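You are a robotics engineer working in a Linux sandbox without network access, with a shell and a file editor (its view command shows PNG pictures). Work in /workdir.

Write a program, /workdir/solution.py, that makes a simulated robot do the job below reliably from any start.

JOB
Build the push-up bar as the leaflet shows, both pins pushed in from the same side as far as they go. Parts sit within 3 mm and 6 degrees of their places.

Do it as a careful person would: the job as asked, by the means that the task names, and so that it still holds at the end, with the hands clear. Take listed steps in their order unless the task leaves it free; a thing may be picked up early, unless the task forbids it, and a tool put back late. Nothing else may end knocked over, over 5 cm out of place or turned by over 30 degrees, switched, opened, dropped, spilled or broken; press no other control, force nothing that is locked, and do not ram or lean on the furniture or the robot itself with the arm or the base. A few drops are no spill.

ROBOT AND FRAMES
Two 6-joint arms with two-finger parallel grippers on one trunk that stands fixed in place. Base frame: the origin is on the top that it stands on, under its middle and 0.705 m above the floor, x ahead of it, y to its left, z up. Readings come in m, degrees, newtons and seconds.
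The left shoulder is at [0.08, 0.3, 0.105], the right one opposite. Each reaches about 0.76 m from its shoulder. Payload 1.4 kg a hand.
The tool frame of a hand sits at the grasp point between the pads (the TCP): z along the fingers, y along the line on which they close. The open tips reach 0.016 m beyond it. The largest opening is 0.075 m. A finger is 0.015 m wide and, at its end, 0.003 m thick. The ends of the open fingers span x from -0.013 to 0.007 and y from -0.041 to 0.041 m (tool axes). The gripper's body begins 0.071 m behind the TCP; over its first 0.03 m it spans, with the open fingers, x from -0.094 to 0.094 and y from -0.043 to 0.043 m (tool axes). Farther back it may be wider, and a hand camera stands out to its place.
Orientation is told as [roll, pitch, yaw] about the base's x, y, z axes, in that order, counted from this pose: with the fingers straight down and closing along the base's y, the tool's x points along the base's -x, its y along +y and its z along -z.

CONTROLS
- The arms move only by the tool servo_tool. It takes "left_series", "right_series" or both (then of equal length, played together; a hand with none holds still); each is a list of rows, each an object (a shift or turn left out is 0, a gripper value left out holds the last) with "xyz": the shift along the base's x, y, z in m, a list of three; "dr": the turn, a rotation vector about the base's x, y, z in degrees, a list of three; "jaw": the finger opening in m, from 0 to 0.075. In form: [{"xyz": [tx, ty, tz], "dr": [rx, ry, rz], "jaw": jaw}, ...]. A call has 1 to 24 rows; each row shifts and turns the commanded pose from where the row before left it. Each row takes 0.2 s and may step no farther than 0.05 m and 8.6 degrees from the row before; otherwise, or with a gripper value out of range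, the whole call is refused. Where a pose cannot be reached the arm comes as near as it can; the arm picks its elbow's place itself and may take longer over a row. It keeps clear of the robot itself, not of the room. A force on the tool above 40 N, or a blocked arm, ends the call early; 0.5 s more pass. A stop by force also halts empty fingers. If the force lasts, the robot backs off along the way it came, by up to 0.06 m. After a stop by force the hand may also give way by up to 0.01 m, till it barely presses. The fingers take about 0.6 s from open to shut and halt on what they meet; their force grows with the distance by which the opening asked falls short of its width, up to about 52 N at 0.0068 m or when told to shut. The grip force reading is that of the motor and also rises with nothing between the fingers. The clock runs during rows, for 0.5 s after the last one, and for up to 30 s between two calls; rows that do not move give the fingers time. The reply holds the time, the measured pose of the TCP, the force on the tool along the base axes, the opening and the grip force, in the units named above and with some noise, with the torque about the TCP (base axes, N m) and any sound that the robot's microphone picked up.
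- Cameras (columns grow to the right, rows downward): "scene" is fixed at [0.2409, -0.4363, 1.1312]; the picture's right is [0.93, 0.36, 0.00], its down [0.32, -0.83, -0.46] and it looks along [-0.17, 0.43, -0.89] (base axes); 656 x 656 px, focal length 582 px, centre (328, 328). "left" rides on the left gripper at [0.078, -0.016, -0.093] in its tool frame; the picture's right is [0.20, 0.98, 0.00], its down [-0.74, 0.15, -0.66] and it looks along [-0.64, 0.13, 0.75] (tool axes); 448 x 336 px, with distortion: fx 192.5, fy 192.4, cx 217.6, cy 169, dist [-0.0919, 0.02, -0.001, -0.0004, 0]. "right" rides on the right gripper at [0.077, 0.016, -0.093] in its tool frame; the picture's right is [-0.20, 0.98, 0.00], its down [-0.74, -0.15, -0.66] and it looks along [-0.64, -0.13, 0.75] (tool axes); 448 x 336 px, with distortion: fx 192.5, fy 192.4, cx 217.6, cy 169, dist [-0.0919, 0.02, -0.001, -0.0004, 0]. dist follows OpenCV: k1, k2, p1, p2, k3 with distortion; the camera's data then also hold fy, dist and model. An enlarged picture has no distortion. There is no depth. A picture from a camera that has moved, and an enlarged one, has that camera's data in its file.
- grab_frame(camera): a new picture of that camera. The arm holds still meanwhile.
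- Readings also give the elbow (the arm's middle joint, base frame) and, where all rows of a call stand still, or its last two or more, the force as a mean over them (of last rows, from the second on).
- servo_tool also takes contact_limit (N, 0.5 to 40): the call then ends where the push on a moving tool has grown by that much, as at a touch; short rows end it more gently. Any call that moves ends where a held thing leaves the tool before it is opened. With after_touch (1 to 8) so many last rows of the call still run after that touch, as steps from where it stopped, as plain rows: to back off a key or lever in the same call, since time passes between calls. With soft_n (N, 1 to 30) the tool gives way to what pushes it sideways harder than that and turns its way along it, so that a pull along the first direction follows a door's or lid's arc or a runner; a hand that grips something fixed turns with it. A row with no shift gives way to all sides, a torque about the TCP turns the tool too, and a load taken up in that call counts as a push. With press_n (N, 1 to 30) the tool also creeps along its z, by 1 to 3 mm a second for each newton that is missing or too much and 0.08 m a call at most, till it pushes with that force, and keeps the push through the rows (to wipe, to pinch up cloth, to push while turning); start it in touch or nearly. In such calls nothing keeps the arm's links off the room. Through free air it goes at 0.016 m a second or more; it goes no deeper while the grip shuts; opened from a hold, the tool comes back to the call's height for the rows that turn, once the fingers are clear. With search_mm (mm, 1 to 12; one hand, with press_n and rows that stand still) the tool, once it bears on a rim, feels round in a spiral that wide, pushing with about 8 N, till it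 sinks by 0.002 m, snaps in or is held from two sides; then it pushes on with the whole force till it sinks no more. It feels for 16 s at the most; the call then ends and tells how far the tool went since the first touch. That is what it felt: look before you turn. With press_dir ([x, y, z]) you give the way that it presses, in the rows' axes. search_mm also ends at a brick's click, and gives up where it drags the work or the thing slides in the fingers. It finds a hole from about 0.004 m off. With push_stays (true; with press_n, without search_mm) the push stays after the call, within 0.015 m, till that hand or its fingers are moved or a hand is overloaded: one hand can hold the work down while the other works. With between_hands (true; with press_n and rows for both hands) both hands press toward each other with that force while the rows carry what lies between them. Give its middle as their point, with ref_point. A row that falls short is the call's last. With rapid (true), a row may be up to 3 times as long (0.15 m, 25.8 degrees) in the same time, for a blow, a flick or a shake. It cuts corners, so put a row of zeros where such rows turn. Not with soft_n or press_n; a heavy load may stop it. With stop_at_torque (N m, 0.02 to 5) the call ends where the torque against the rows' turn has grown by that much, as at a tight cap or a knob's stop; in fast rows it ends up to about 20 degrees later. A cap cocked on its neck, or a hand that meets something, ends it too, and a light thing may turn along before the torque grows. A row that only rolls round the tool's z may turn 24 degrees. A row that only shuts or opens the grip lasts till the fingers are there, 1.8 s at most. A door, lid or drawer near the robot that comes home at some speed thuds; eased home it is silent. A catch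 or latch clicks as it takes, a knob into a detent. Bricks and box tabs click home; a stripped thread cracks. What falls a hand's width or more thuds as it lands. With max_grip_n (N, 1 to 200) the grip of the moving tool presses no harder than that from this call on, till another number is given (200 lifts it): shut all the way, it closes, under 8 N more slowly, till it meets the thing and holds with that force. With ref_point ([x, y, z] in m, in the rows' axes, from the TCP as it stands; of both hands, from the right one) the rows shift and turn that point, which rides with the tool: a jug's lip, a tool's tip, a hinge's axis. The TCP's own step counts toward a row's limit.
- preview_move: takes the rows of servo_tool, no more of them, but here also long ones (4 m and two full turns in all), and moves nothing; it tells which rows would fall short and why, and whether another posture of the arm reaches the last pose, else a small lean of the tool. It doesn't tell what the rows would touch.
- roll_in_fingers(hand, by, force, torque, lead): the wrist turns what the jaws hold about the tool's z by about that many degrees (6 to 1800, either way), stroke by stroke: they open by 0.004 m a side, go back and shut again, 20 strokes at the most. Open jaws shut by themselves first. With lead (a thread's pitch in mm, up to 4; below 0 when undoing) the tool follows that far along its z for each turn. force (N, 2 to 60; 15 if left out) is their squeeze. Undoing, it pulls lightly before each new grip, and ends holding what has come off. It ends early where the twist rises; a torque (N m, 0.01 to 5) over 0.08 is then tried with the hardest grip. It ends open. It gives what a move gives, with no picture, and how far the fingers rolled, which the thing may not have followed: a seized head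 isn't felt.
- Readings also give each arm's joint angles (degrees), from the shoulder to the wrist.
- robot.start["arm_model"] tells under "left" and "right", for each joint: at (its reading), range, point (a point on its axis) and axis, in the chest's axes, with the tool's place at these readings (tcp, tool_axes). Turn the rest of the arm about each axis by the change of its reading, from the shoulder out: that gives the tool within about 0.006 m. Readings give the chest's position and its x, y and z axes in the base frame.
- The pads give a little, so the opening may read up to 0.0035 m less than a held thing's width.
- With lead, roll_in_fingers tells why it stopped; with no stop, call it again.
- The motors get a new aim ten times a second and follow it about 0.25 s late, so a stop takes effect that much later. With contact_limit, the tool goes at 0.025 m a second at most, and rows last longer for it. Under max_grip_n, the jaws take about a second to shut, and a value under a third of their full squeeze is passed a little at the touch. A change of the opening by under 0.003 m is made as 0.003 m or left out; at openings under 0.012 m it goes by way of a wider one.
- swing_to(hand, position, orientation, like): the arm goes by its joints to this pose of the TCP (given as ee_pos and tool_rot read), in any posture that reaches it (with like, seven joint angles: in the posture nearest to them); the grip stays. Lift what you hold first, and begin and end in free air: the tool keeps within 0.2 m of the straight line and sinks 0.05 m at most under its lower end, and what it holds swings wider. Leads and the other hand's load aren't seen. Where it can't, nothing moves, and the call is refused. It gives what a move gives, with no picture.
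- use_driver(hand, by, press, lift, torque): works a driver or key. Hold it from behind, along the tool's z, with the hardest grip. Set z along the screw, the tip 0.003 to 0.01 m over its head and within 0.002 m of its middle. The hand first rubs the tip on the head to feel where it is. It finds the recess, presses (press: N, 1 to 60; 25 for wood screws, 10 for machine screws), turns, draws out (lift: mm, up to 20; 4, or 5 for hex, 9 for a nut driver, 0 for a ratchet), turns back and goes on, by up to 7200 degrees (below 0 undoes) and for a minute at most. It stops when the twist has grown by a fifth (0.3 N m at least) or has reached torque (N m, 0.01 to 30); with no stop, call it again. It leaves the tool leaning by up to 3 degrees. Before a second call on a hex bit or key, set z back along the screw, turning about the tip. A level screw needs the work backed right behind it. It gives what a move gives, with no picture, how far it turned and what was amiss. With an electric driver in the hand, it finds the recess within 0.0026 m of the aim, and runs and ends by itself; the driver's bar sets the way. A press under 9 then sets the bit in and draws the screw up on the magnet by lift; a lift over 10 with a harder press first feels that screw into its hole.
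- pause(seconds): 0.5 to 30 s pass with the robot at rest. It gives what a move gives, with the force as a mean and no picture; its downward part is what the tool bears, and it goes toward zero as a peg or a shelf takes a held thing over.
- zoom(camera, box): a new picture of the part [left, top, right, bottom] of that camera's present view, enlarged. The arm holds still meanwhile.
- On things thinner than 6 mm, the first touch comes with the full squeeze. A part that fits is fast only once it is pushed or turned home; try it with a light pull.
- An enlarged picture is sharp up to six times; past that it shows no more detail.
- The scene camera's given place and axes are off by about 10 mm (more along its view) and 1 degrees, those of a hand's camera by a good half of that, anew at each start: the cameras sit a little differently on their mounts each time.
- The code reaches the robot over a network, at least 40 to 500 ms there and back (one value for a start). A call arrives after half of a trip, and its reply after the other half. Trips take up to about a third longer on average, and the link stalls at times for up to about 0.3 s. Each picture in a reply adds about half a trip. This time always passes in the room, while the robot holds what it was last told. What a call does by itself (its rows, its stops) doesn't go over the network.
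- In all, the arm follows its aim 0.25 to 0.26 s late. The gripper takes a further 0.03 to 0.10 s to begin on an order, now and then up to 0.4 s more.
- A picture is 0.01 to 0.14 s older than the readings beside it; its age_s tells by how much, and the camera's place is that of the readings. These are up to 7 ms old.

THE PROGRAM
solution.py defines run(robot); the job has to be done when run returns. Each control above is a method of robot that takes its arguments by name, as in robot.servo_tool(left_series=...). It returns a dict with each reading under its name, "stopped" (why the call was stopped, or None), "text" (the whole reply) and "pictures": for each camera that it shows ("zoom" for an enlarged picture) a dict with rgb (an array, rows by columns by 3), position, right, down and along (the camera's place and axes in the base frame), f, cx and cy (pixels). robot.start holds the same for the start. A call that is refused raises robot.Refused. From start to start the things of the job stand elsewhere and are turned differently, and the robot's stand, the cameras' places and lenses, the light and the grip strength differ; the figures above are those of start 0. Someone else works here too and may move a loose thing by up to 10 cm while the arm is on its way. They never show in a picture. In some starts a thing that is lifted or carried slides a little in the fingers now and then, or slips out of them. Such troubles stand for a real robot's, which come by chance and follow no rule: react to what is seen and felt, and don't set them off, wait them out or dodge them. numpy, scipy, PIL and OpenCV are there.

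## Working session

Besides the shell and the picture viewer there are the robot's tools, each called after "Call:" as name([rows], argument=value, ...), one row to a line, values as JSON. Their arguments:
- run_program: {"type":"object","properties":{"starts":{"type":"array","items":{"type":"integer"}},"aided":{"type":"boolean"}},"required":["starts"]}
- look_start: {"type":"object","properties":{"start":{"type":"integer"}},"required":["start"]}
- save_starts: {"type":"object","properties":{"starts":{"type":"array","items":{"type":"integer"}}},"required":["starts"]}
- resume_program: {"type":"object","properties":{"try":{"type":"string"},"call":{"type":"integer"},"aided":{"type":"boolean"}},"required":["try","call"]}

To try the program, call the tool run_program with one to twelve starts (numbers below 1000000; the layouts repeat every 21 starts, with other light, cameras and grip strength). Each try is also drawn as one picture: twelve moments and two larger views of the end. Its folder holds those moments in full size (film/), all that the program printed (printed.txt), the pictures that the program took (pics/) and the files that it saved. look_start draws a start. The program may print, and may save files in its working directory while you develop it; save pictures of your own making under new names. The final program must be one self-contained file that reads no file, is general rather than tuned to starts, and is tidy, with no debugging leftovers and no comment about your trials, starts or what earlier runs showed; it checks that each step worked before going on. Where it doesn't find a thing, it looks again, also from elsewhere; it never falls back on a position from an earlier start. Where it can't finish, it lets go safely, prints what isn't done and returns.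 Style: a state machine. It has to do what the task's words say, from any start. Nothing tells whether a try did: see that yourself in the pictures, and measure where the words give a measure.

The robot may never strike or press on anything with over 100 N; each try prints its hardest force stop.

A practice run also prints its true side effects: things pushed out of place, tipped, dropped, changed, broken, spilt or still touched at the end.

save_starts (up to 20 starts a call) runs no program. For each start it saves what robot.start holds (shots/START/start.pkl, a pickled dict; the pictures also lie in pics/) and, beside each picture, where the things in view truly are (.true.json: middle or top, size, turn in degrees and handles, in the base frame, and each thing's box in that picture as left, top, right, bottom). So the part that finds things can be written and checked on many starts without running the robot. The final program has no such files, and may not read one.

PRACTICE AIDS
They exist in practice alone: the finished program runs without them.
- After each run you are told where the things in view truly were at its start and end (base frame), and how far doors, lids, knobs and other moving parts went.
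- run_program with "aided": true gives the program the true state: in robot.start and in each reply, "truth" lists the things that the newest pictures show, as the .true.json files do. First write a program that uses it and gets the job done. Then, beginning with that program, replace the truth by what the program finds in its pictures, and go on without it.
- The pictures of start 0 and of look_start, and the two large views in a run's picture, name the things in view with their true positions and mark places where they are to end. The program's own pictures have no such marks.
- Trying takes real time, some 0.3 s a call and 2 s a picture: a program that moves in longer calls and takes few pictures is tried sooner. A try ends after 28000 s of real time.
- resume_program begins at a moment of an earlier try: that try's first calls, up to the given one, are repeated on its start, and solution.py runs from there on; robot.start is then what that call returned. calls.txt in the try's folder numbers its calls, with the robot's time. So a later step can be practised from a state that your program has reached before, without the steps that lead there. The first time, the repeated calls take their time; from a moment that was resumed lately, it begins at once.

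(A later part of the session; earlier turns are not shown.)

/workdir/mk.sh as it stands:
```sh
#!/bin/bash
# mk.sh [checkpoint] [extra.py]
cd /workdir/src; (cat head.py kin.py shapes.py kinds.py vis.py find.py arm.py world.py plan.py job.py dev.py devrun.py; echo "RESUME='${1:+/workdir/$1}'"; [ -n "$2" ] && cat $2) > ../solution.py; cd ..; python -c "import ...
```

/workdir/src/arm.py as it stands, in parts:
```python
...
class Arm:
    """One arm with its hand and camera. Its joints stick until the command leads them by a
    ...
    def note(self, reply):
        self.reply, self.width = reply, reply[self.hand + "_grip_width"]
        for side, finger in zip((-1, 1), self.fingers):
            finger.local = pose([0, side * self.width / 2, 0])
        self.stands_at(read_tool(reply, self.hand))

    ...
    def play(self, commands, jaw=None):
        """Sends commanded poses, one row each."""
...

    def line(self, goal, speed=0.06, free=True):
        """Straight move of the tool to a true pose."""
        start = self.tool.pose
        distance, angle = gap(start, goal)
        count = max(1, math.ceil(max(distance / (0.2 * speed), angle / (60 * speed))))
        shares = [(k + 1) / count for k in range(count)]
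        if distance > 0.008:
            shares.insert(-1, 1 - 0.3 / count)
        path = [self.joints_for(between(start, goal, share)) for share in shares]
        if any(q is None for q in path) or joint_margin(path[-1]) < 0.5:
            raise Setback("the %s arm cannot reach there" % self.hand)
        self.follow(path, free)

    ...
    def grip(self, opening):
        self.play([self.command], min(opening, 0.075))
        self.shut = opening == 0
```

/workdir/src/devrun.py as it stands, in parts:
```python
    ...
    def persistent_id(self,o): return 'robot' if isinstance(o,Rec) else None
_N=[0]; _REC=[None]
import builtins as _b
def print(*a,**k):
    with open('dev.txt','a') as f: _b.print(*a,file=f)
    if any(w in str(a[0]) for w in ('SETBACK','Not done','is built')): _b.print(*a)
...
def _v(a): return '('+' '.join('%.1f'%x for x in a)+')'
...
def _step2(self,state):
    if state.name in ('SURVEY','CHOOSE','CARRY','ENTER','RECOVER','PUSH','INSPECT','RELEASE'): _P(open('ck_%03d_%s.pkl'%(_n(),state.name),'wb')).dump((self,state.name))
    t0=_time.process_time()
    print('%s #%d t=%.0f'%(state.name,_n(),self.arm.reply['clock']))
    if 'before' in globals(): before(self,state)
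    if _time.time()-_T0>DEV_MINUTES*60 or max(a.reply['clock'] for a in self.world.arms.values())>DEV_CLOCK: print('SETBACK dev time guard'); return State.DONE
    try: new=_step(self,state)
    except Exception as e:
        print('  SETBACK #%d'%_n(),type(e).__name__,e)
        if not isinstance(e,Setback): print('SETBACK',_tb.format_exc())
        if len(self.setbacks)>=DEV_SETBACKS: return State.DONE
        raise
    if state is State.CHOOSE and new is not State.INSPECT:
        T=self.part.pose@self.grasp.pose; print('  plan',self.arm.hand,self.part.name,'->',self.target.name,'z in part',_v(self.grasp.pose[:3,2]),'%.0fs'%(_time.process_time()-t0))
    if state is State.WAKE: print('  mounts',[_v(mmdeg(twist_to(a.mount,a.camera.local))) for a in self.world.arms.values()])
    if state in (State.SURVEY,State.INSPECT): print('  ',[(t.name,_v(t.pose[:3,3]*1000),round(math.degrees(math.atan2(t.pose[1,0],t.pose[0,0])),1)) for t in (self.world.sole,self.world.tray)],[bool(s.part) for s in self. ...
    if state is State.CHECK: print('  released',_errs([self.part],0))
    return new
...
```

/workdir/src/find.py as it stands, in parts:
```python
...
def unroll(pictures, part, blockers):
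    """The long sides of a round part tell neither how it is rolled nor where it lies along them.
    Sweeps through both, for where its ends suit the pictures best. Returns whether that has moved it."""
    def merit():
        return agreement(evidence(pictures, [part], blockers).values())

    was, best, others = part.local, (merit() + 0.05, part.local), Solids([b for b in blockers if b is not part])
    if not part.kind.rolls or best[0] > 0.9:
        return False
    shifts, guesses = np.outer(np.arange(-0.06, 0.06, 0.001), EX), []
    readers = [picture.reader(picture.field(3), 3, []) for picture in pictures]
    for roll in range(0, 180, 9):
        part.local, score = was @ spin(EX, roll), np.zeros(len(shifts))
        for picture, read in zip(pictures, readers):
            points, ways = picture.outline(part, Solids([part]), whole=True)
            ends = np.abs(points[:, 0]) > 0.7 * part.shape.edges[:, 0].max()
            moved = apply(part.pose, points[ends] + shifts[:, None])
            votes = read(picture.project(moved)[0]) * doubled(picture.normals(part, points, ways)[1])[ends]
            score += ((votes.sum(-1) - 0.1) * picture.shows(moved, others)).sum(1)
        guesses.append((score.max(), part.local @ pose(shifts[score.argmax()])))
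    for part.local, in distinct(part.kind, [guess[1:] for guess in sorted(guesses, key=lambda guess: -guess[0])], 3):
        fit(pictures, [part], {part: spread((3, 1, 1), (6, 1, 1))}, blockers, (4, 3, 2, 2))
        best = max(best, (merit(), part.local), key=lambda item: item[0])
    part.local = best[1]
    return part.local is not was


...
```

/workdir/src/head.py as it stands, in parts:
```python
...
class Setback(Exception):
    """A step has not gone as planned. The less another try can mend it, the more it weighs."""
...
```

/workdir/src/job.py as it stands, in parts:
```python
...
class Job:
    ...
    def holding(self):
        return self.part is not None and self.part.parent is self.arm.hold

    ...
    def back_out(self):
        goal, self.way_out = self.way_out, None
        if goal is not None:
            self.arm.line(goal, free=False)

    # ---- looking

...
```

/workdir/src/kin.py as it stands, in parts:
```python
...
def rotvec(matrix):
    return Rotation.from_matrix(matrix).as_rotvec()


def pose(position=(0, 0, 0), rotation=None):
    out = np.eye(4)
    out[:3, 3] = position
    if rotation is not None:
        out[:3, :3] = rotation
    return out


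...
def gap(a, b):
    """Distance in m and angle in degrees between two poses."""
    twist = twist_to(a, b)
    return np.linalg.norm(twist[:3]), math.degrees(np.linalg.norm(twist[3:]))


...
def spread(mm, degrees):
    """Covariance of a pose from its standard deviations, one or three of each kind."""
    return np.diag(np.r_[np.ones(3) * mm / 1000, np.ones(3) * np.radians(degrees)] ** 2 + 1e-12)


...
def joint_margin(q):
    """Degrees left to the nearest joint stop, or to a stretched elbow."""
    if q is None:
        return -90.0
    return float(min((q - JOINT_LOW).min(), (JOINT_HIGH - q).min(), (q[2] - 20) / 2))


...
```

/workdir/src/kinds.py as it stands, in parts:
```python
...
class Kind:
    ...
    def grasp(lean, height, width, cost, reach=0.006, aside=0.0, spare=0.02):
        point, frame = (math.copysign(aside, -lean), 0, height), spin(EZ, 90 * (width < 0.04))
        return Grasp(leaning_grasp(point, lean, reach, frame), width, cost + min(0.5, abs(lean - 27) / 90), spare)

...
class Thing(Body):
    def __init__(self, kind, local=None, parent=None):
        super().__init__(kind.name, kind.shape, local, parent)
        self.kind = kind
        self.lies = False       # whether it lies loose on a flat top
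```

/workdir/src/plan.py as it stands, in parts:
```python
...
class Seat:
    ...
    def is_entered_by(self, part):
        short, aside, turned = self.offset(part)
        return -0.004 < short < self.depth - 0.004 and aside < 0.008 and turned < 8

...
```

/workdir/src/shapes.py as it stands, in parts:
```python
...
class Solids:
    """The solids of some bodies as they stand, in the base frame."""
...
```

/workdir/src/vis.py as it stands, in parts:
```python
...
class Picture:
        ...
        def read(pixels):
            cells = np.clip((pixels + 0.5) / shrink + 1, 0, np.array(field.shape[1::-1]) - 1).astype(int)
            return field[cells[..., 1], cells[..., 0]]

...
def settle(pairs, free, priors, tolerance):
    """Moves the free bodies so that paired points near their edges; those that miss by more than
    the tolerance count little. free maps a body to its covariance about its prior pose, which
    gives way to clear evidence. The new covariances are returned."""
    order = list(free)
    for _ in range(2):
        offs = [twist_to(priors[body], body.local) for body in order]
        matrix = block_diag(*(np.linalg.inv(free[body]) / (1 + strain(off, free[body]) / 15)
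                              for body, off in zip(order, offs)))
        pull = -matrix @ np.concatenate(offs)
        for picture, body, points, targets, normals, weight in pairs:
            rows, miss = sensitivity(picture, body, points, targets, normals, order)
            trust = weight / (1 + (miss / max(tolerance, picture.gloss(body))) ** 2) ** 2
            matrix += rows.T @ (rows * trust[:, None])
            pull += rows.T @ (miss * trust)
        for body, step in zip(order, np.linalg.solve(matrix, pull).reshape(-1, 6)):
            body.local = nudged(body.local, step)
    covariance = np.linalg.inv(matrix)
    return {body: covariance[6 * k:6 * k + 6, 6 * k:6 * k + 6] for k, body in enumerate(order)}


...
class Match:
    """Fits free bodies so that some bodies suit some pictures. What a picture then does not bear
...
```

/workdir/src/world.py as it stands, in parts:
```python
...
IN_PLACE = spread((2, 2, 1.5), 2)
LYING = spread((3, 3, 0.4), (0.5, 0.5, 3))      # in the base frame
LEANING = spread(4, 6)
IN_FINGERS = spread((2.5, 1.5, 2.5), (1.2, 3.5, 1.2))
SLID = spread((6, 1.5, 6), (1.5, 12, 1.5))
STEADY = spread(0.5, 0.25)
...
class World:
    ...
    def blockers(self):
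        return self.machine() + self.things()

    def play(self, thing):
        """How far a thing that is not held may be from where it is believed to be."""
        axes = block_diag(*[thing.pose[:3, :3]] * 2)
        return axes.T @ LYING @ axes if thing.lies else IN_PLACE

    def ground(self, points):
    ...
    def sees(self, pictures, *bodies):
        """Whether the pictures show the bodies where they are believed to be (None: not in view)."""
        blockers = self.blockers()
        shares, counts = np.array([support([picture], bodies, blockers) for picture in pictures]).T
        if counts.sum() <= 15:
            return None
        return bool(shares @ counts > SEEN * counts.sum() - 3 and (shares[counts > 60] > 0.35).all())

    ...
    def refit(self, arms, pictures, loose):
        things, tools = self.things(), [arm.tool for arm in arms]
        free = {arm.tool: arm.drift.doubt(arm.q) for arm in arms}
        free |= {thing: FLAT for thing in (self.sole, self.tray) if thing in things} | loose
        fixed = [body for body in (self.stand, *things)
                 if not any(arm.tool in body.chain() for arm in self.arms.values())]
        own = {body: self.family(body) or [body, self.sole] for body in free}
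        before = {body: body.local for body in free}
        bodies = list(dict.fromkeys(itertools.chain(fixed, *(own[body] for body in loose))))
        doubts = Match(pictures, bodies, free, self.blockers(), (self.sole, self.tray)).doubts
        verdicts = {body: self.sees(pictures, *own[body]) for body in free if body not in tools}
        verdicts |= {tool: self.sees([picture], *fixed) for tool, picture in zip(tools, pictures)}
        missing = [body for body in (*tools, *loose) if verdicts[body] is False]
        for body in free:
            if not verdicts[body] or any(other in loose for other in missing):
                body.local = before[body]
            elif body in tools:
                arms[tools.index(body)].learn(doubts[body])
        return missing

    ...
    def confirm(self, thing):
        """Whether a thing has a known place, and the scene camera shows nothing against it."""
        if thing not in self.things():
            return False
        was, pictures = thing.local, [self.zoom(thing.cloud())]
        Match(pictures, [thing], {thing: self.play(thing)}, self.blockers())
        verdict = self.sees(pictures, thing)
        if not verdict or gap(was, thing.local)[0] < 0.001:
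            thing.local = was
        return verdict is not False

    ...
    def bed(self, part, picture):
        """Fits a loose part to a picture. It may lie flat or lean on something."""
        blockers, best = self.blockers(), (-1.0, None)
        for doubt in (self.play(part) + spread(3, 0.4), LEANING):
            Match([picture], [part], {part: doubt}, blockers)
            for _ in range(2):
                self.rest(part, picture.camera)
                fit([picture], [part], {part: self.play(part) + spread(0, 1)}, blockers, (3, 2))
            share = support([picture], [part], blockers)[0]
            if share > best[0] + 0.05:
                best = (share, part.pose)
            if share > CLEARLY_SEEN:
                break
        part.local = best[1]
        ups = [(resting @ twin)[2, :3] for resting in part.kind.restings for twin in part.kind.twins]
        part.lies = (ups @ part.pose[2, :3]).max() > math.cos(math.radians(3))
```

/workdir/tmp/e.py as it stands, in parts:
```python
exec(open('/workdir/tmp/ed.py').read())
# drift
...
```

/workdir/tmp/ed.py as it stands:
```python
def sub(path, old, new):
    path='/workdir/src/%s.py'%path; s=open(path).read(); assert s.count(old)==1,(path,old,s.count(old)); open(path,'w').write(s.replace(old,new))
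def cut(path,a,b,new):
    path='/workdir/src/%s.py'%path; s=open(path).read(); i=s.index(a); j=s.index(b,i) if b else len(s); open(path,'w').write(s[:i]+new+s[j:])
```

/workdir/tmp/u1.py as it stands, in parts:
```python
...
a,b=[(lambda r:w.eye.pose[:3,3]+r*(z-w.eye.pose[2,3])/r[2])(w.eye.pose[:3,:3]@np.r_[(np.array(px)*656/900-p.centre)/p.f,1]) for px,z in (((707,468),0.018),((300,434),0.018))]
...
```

View /workdir/tmp/g.jpg

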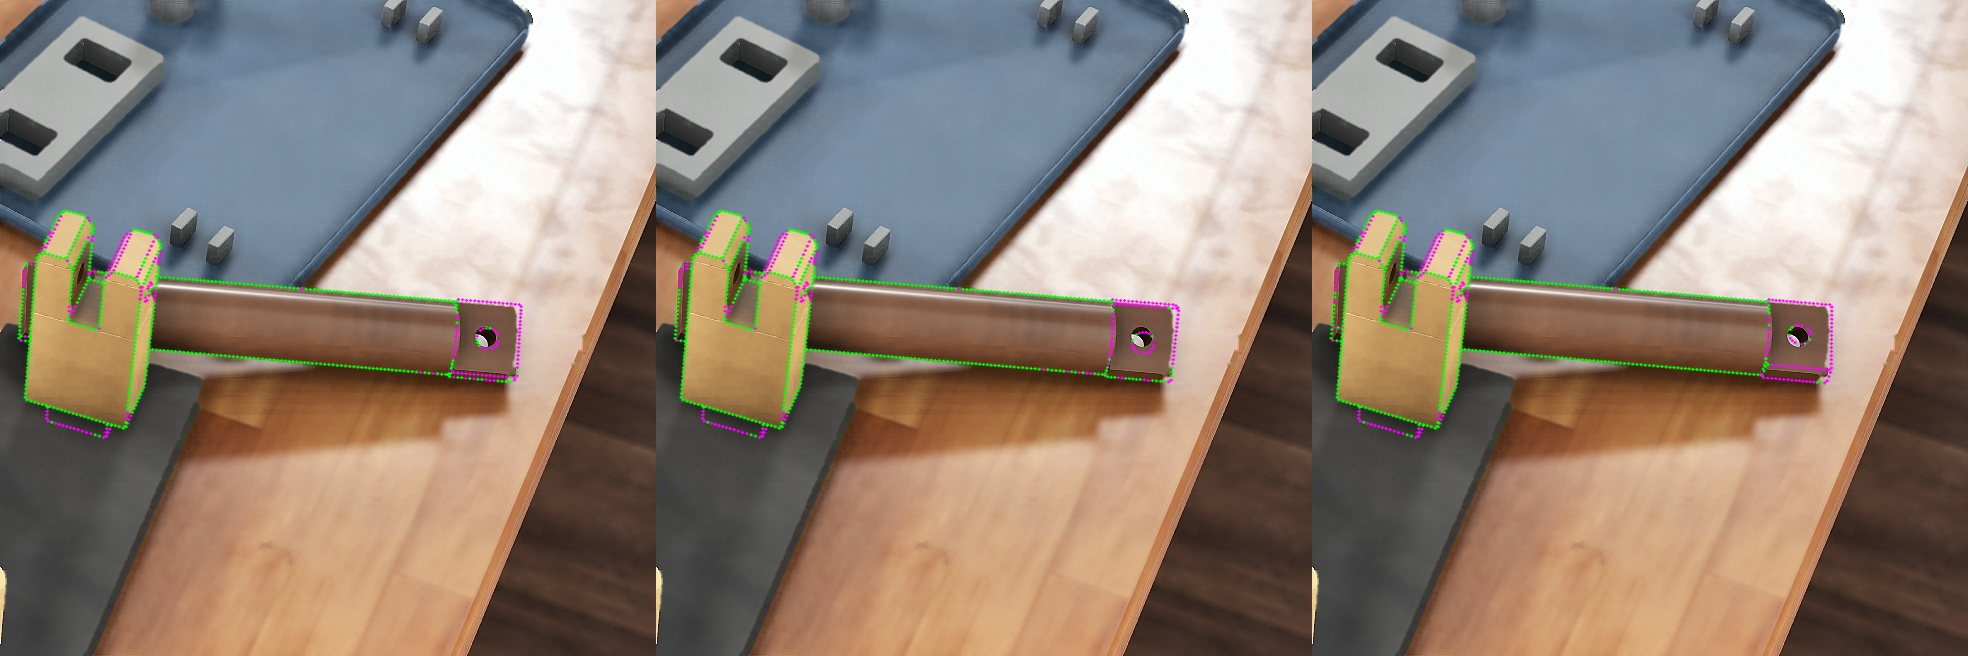

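```bash
cd /workdir; python - <<'E'
exec(open('tmp/ed.py').read())
sub('kinds',"""        self.lies = False       # whether it lies loose on a flat top
""","""        self.lies = False       # whether it lies loose on a flat top

    def can_roll(self):
        return self.kind.rolls and (self.lies or self.parent is None)
""")
sub('find',"""    was, best, others = part.local, (merit() + 0.05, part.local), Solids([b for b in blockers if b is not part])
    if not part.kind.rolls or best[0] > 0.9:
        return False
""","""    if not part.can_roll() or merit() > 0.85:
        return False
    was, best, others = part.local, (merit() + 0.03, part.local), Solids(set(blockers) - {part})
""")
sub('world',"""        return axes.T @ LYING @ axes if thing.lies else IN_PLACE
""","""        return (axes.T @ LYING @ axes if thing.lies else IN_PLACE) + thing.can_roll() * ROLLING
""")
sub('world',"LEANING = spread(4, 6)\n","LEANING = spread(4, 6)\nROLLING = spread(0, (5, 0, 0))\n")
sub('world',"""        doubts = Match(pictures, bodies, free, self.blockers(), (self.sole, self.tray)).doubts
""","""        for _ in range(2):
            doubts = Match(pictures, bodies, free, self.blockers(), (self.sole, self.tray)).doubts
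            if not any(unroll(pictures, part, self.blockers()) for part in self.parts if part in loose):
                break
""")
sub('world',"""        Match(pictures, [thing], {thing: self.play(thing)}, self.blockers())
        verdict = self.sees(pictures, thing)
        if not verdict or gap(was, thing.local)[0] < 0.001:
""","""        Match(pictures, [thing], {thing: self.play(thing)}, self.blockers())
        rolled = unroll(pictures, thing, self.blockers())
        verdict = self.sees(pictures, thing)
        if not verdict or (gap(was, thing.local)[0] < 0.001 and not rolled):
""")
sub('world',"""            Match([picture], [part], {part: doubt}, blockers)
            for _ in range(2):
""","""            Match([picture], [part], {part: doubt}, blockers)
            unroll([picture], part, blockers)
            for _ in range(2):
""")
sub('arm','''    def line(self, goal, speed=0.06, free=True):
        """Straight move of the tool to a true pose."""''','''    def line(self, goal, speed=0.06, free=True, overrun=-0.5):
        """Straight move of the tool to a true pose, which may lie so many degrees beyond a joint's stop."""''')
sub('arm',"joint_margin(path[-1]) < 0.5:","joint_margin(path[-1]) < -overrun:")
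sub('job',"            self.arm.line(goal, free=False)\n\n    # ---- looking","            self.arm.line(goal, free=False, overrun=4)\n\n    # ---- looking")
sub('devrun',"""_N=[0]; _REC=[None]""","""_N=[0]; _REC=[None]
def _pget(self): return (dict(rgb=self.rgb,f=self.f,cx=self.centre[0]+.5,cy=self.centre[1]+.5),self.camera)
Picture.__getstate__=_pget; Picture.__setstate__=lambda self,s:self.__init__(*s)""")
sub('devrun',"if state.name in ('SURVEY','CHOOSE','CARRY','ENTER','RECOVER','PUSH','INSPECT','RELEASE'):","if state.name in ('SURVEY','FETCH','CARRY','RECOVER'):")
E
cat > src/x5.py <<'E'
# practice only: lets parts fall on the way, to exercise the recovery
DEV_SETBACKS=15; DEV_CLOCK=1500; DEV_MINUTES=170
_R={}; _DROP=[None]
_fetch=Job.fetch; _play=Arm.play; _letgo=Job.let_go; _bo=Job.back_out
def _plan_drops(job):
    if not _R:
        rng=_R['rng']=np.random.default_rng(int(job.robot.start['pictures']['scene']['rgb'].sum()))
        _R['upright']=[0,0]; _R['upright'][rng.integers(2)]=1; _R['grip bar']=[1]
        _R['pin']=[0]*6; 
        for k in rng.choice([0,1,2,3,4],2,replace=False,p=[.2,.3,.15,.15,.2]): _R['pin'][k]=1
    return _R
def _bo2(self):
    if self.holding() and _R.get('armed'):
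        _R['armed']=False; L=_R[self.part.name]
        if L and L.pop(0): _DROP[0]=[self,int(_R['rng'].integers(7,38))]
    return _bo(self)
def _fetch2(self):
    _plan_drops(self)['armed']=True
    try: return _fetch(self)
    finally: _R['armed']=False
def _play2(self,commands,jaw=None):
    d=_DROP[0]
    if d and (not d[0].holding() or d[0].target.is_entered_by(d[0].part)): _DROP[0]=d=None
    if not d or d[0].arm is not self or jaw is not None: return _play(self,commands,jaw)
    if len(commands)<d[1]:
        d[1]-=len(commands); return _play(self,commands)
    job,k=d; _DROP[0]=None; k0=max(0,k-24)
    if k0: _play(self,commands[:k0])
    poses=[self.command,*commands[k0:k]]
    rows=[{"xyz":(b[:3,3]-a[:3,3]).tolist(),"dr":np.degrees(rotvec(b[:3,:3]@a[:3,:3].T)).tolist()} for a,b in zip(poses,poses[1:])]
    rows[max(0,len(rows)-2)]['jaw']=float(min(0.075,job.grasp.width+0.014))
    self.note(self.robot.servo_tool(**{self.hand+'_series':rows})); self.command=poses[-1]
    print('   DROP at',_v(1000*job.part.pose[:3,3])); self.grip(0.0)
    raise Setback('dropped on purpose')
def _letgo2(self):
    _DROP[0]=None; return _letgo(self)
Job.fetch=_fetch2; Arm.play=_play2; Job.let_go=_letgo2; Job.back_out=_bo2
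E
./mk.sh "" x5.py; python tmp/u1.py 126 | sed -n '12,16p'
```

```text
(np.float64(0.7298444507977945), 198) 0.5376722863490877
True 0.3652622699737549 [0.35 0.04 0.02] [[ 0.9  -0.25 -0.37]
 [-0.44 -0.51 -0.74]
 [-0.    0.83 -0.56]]
(np.float64(0.646281377875729), 239) 0.5799053612063384
```

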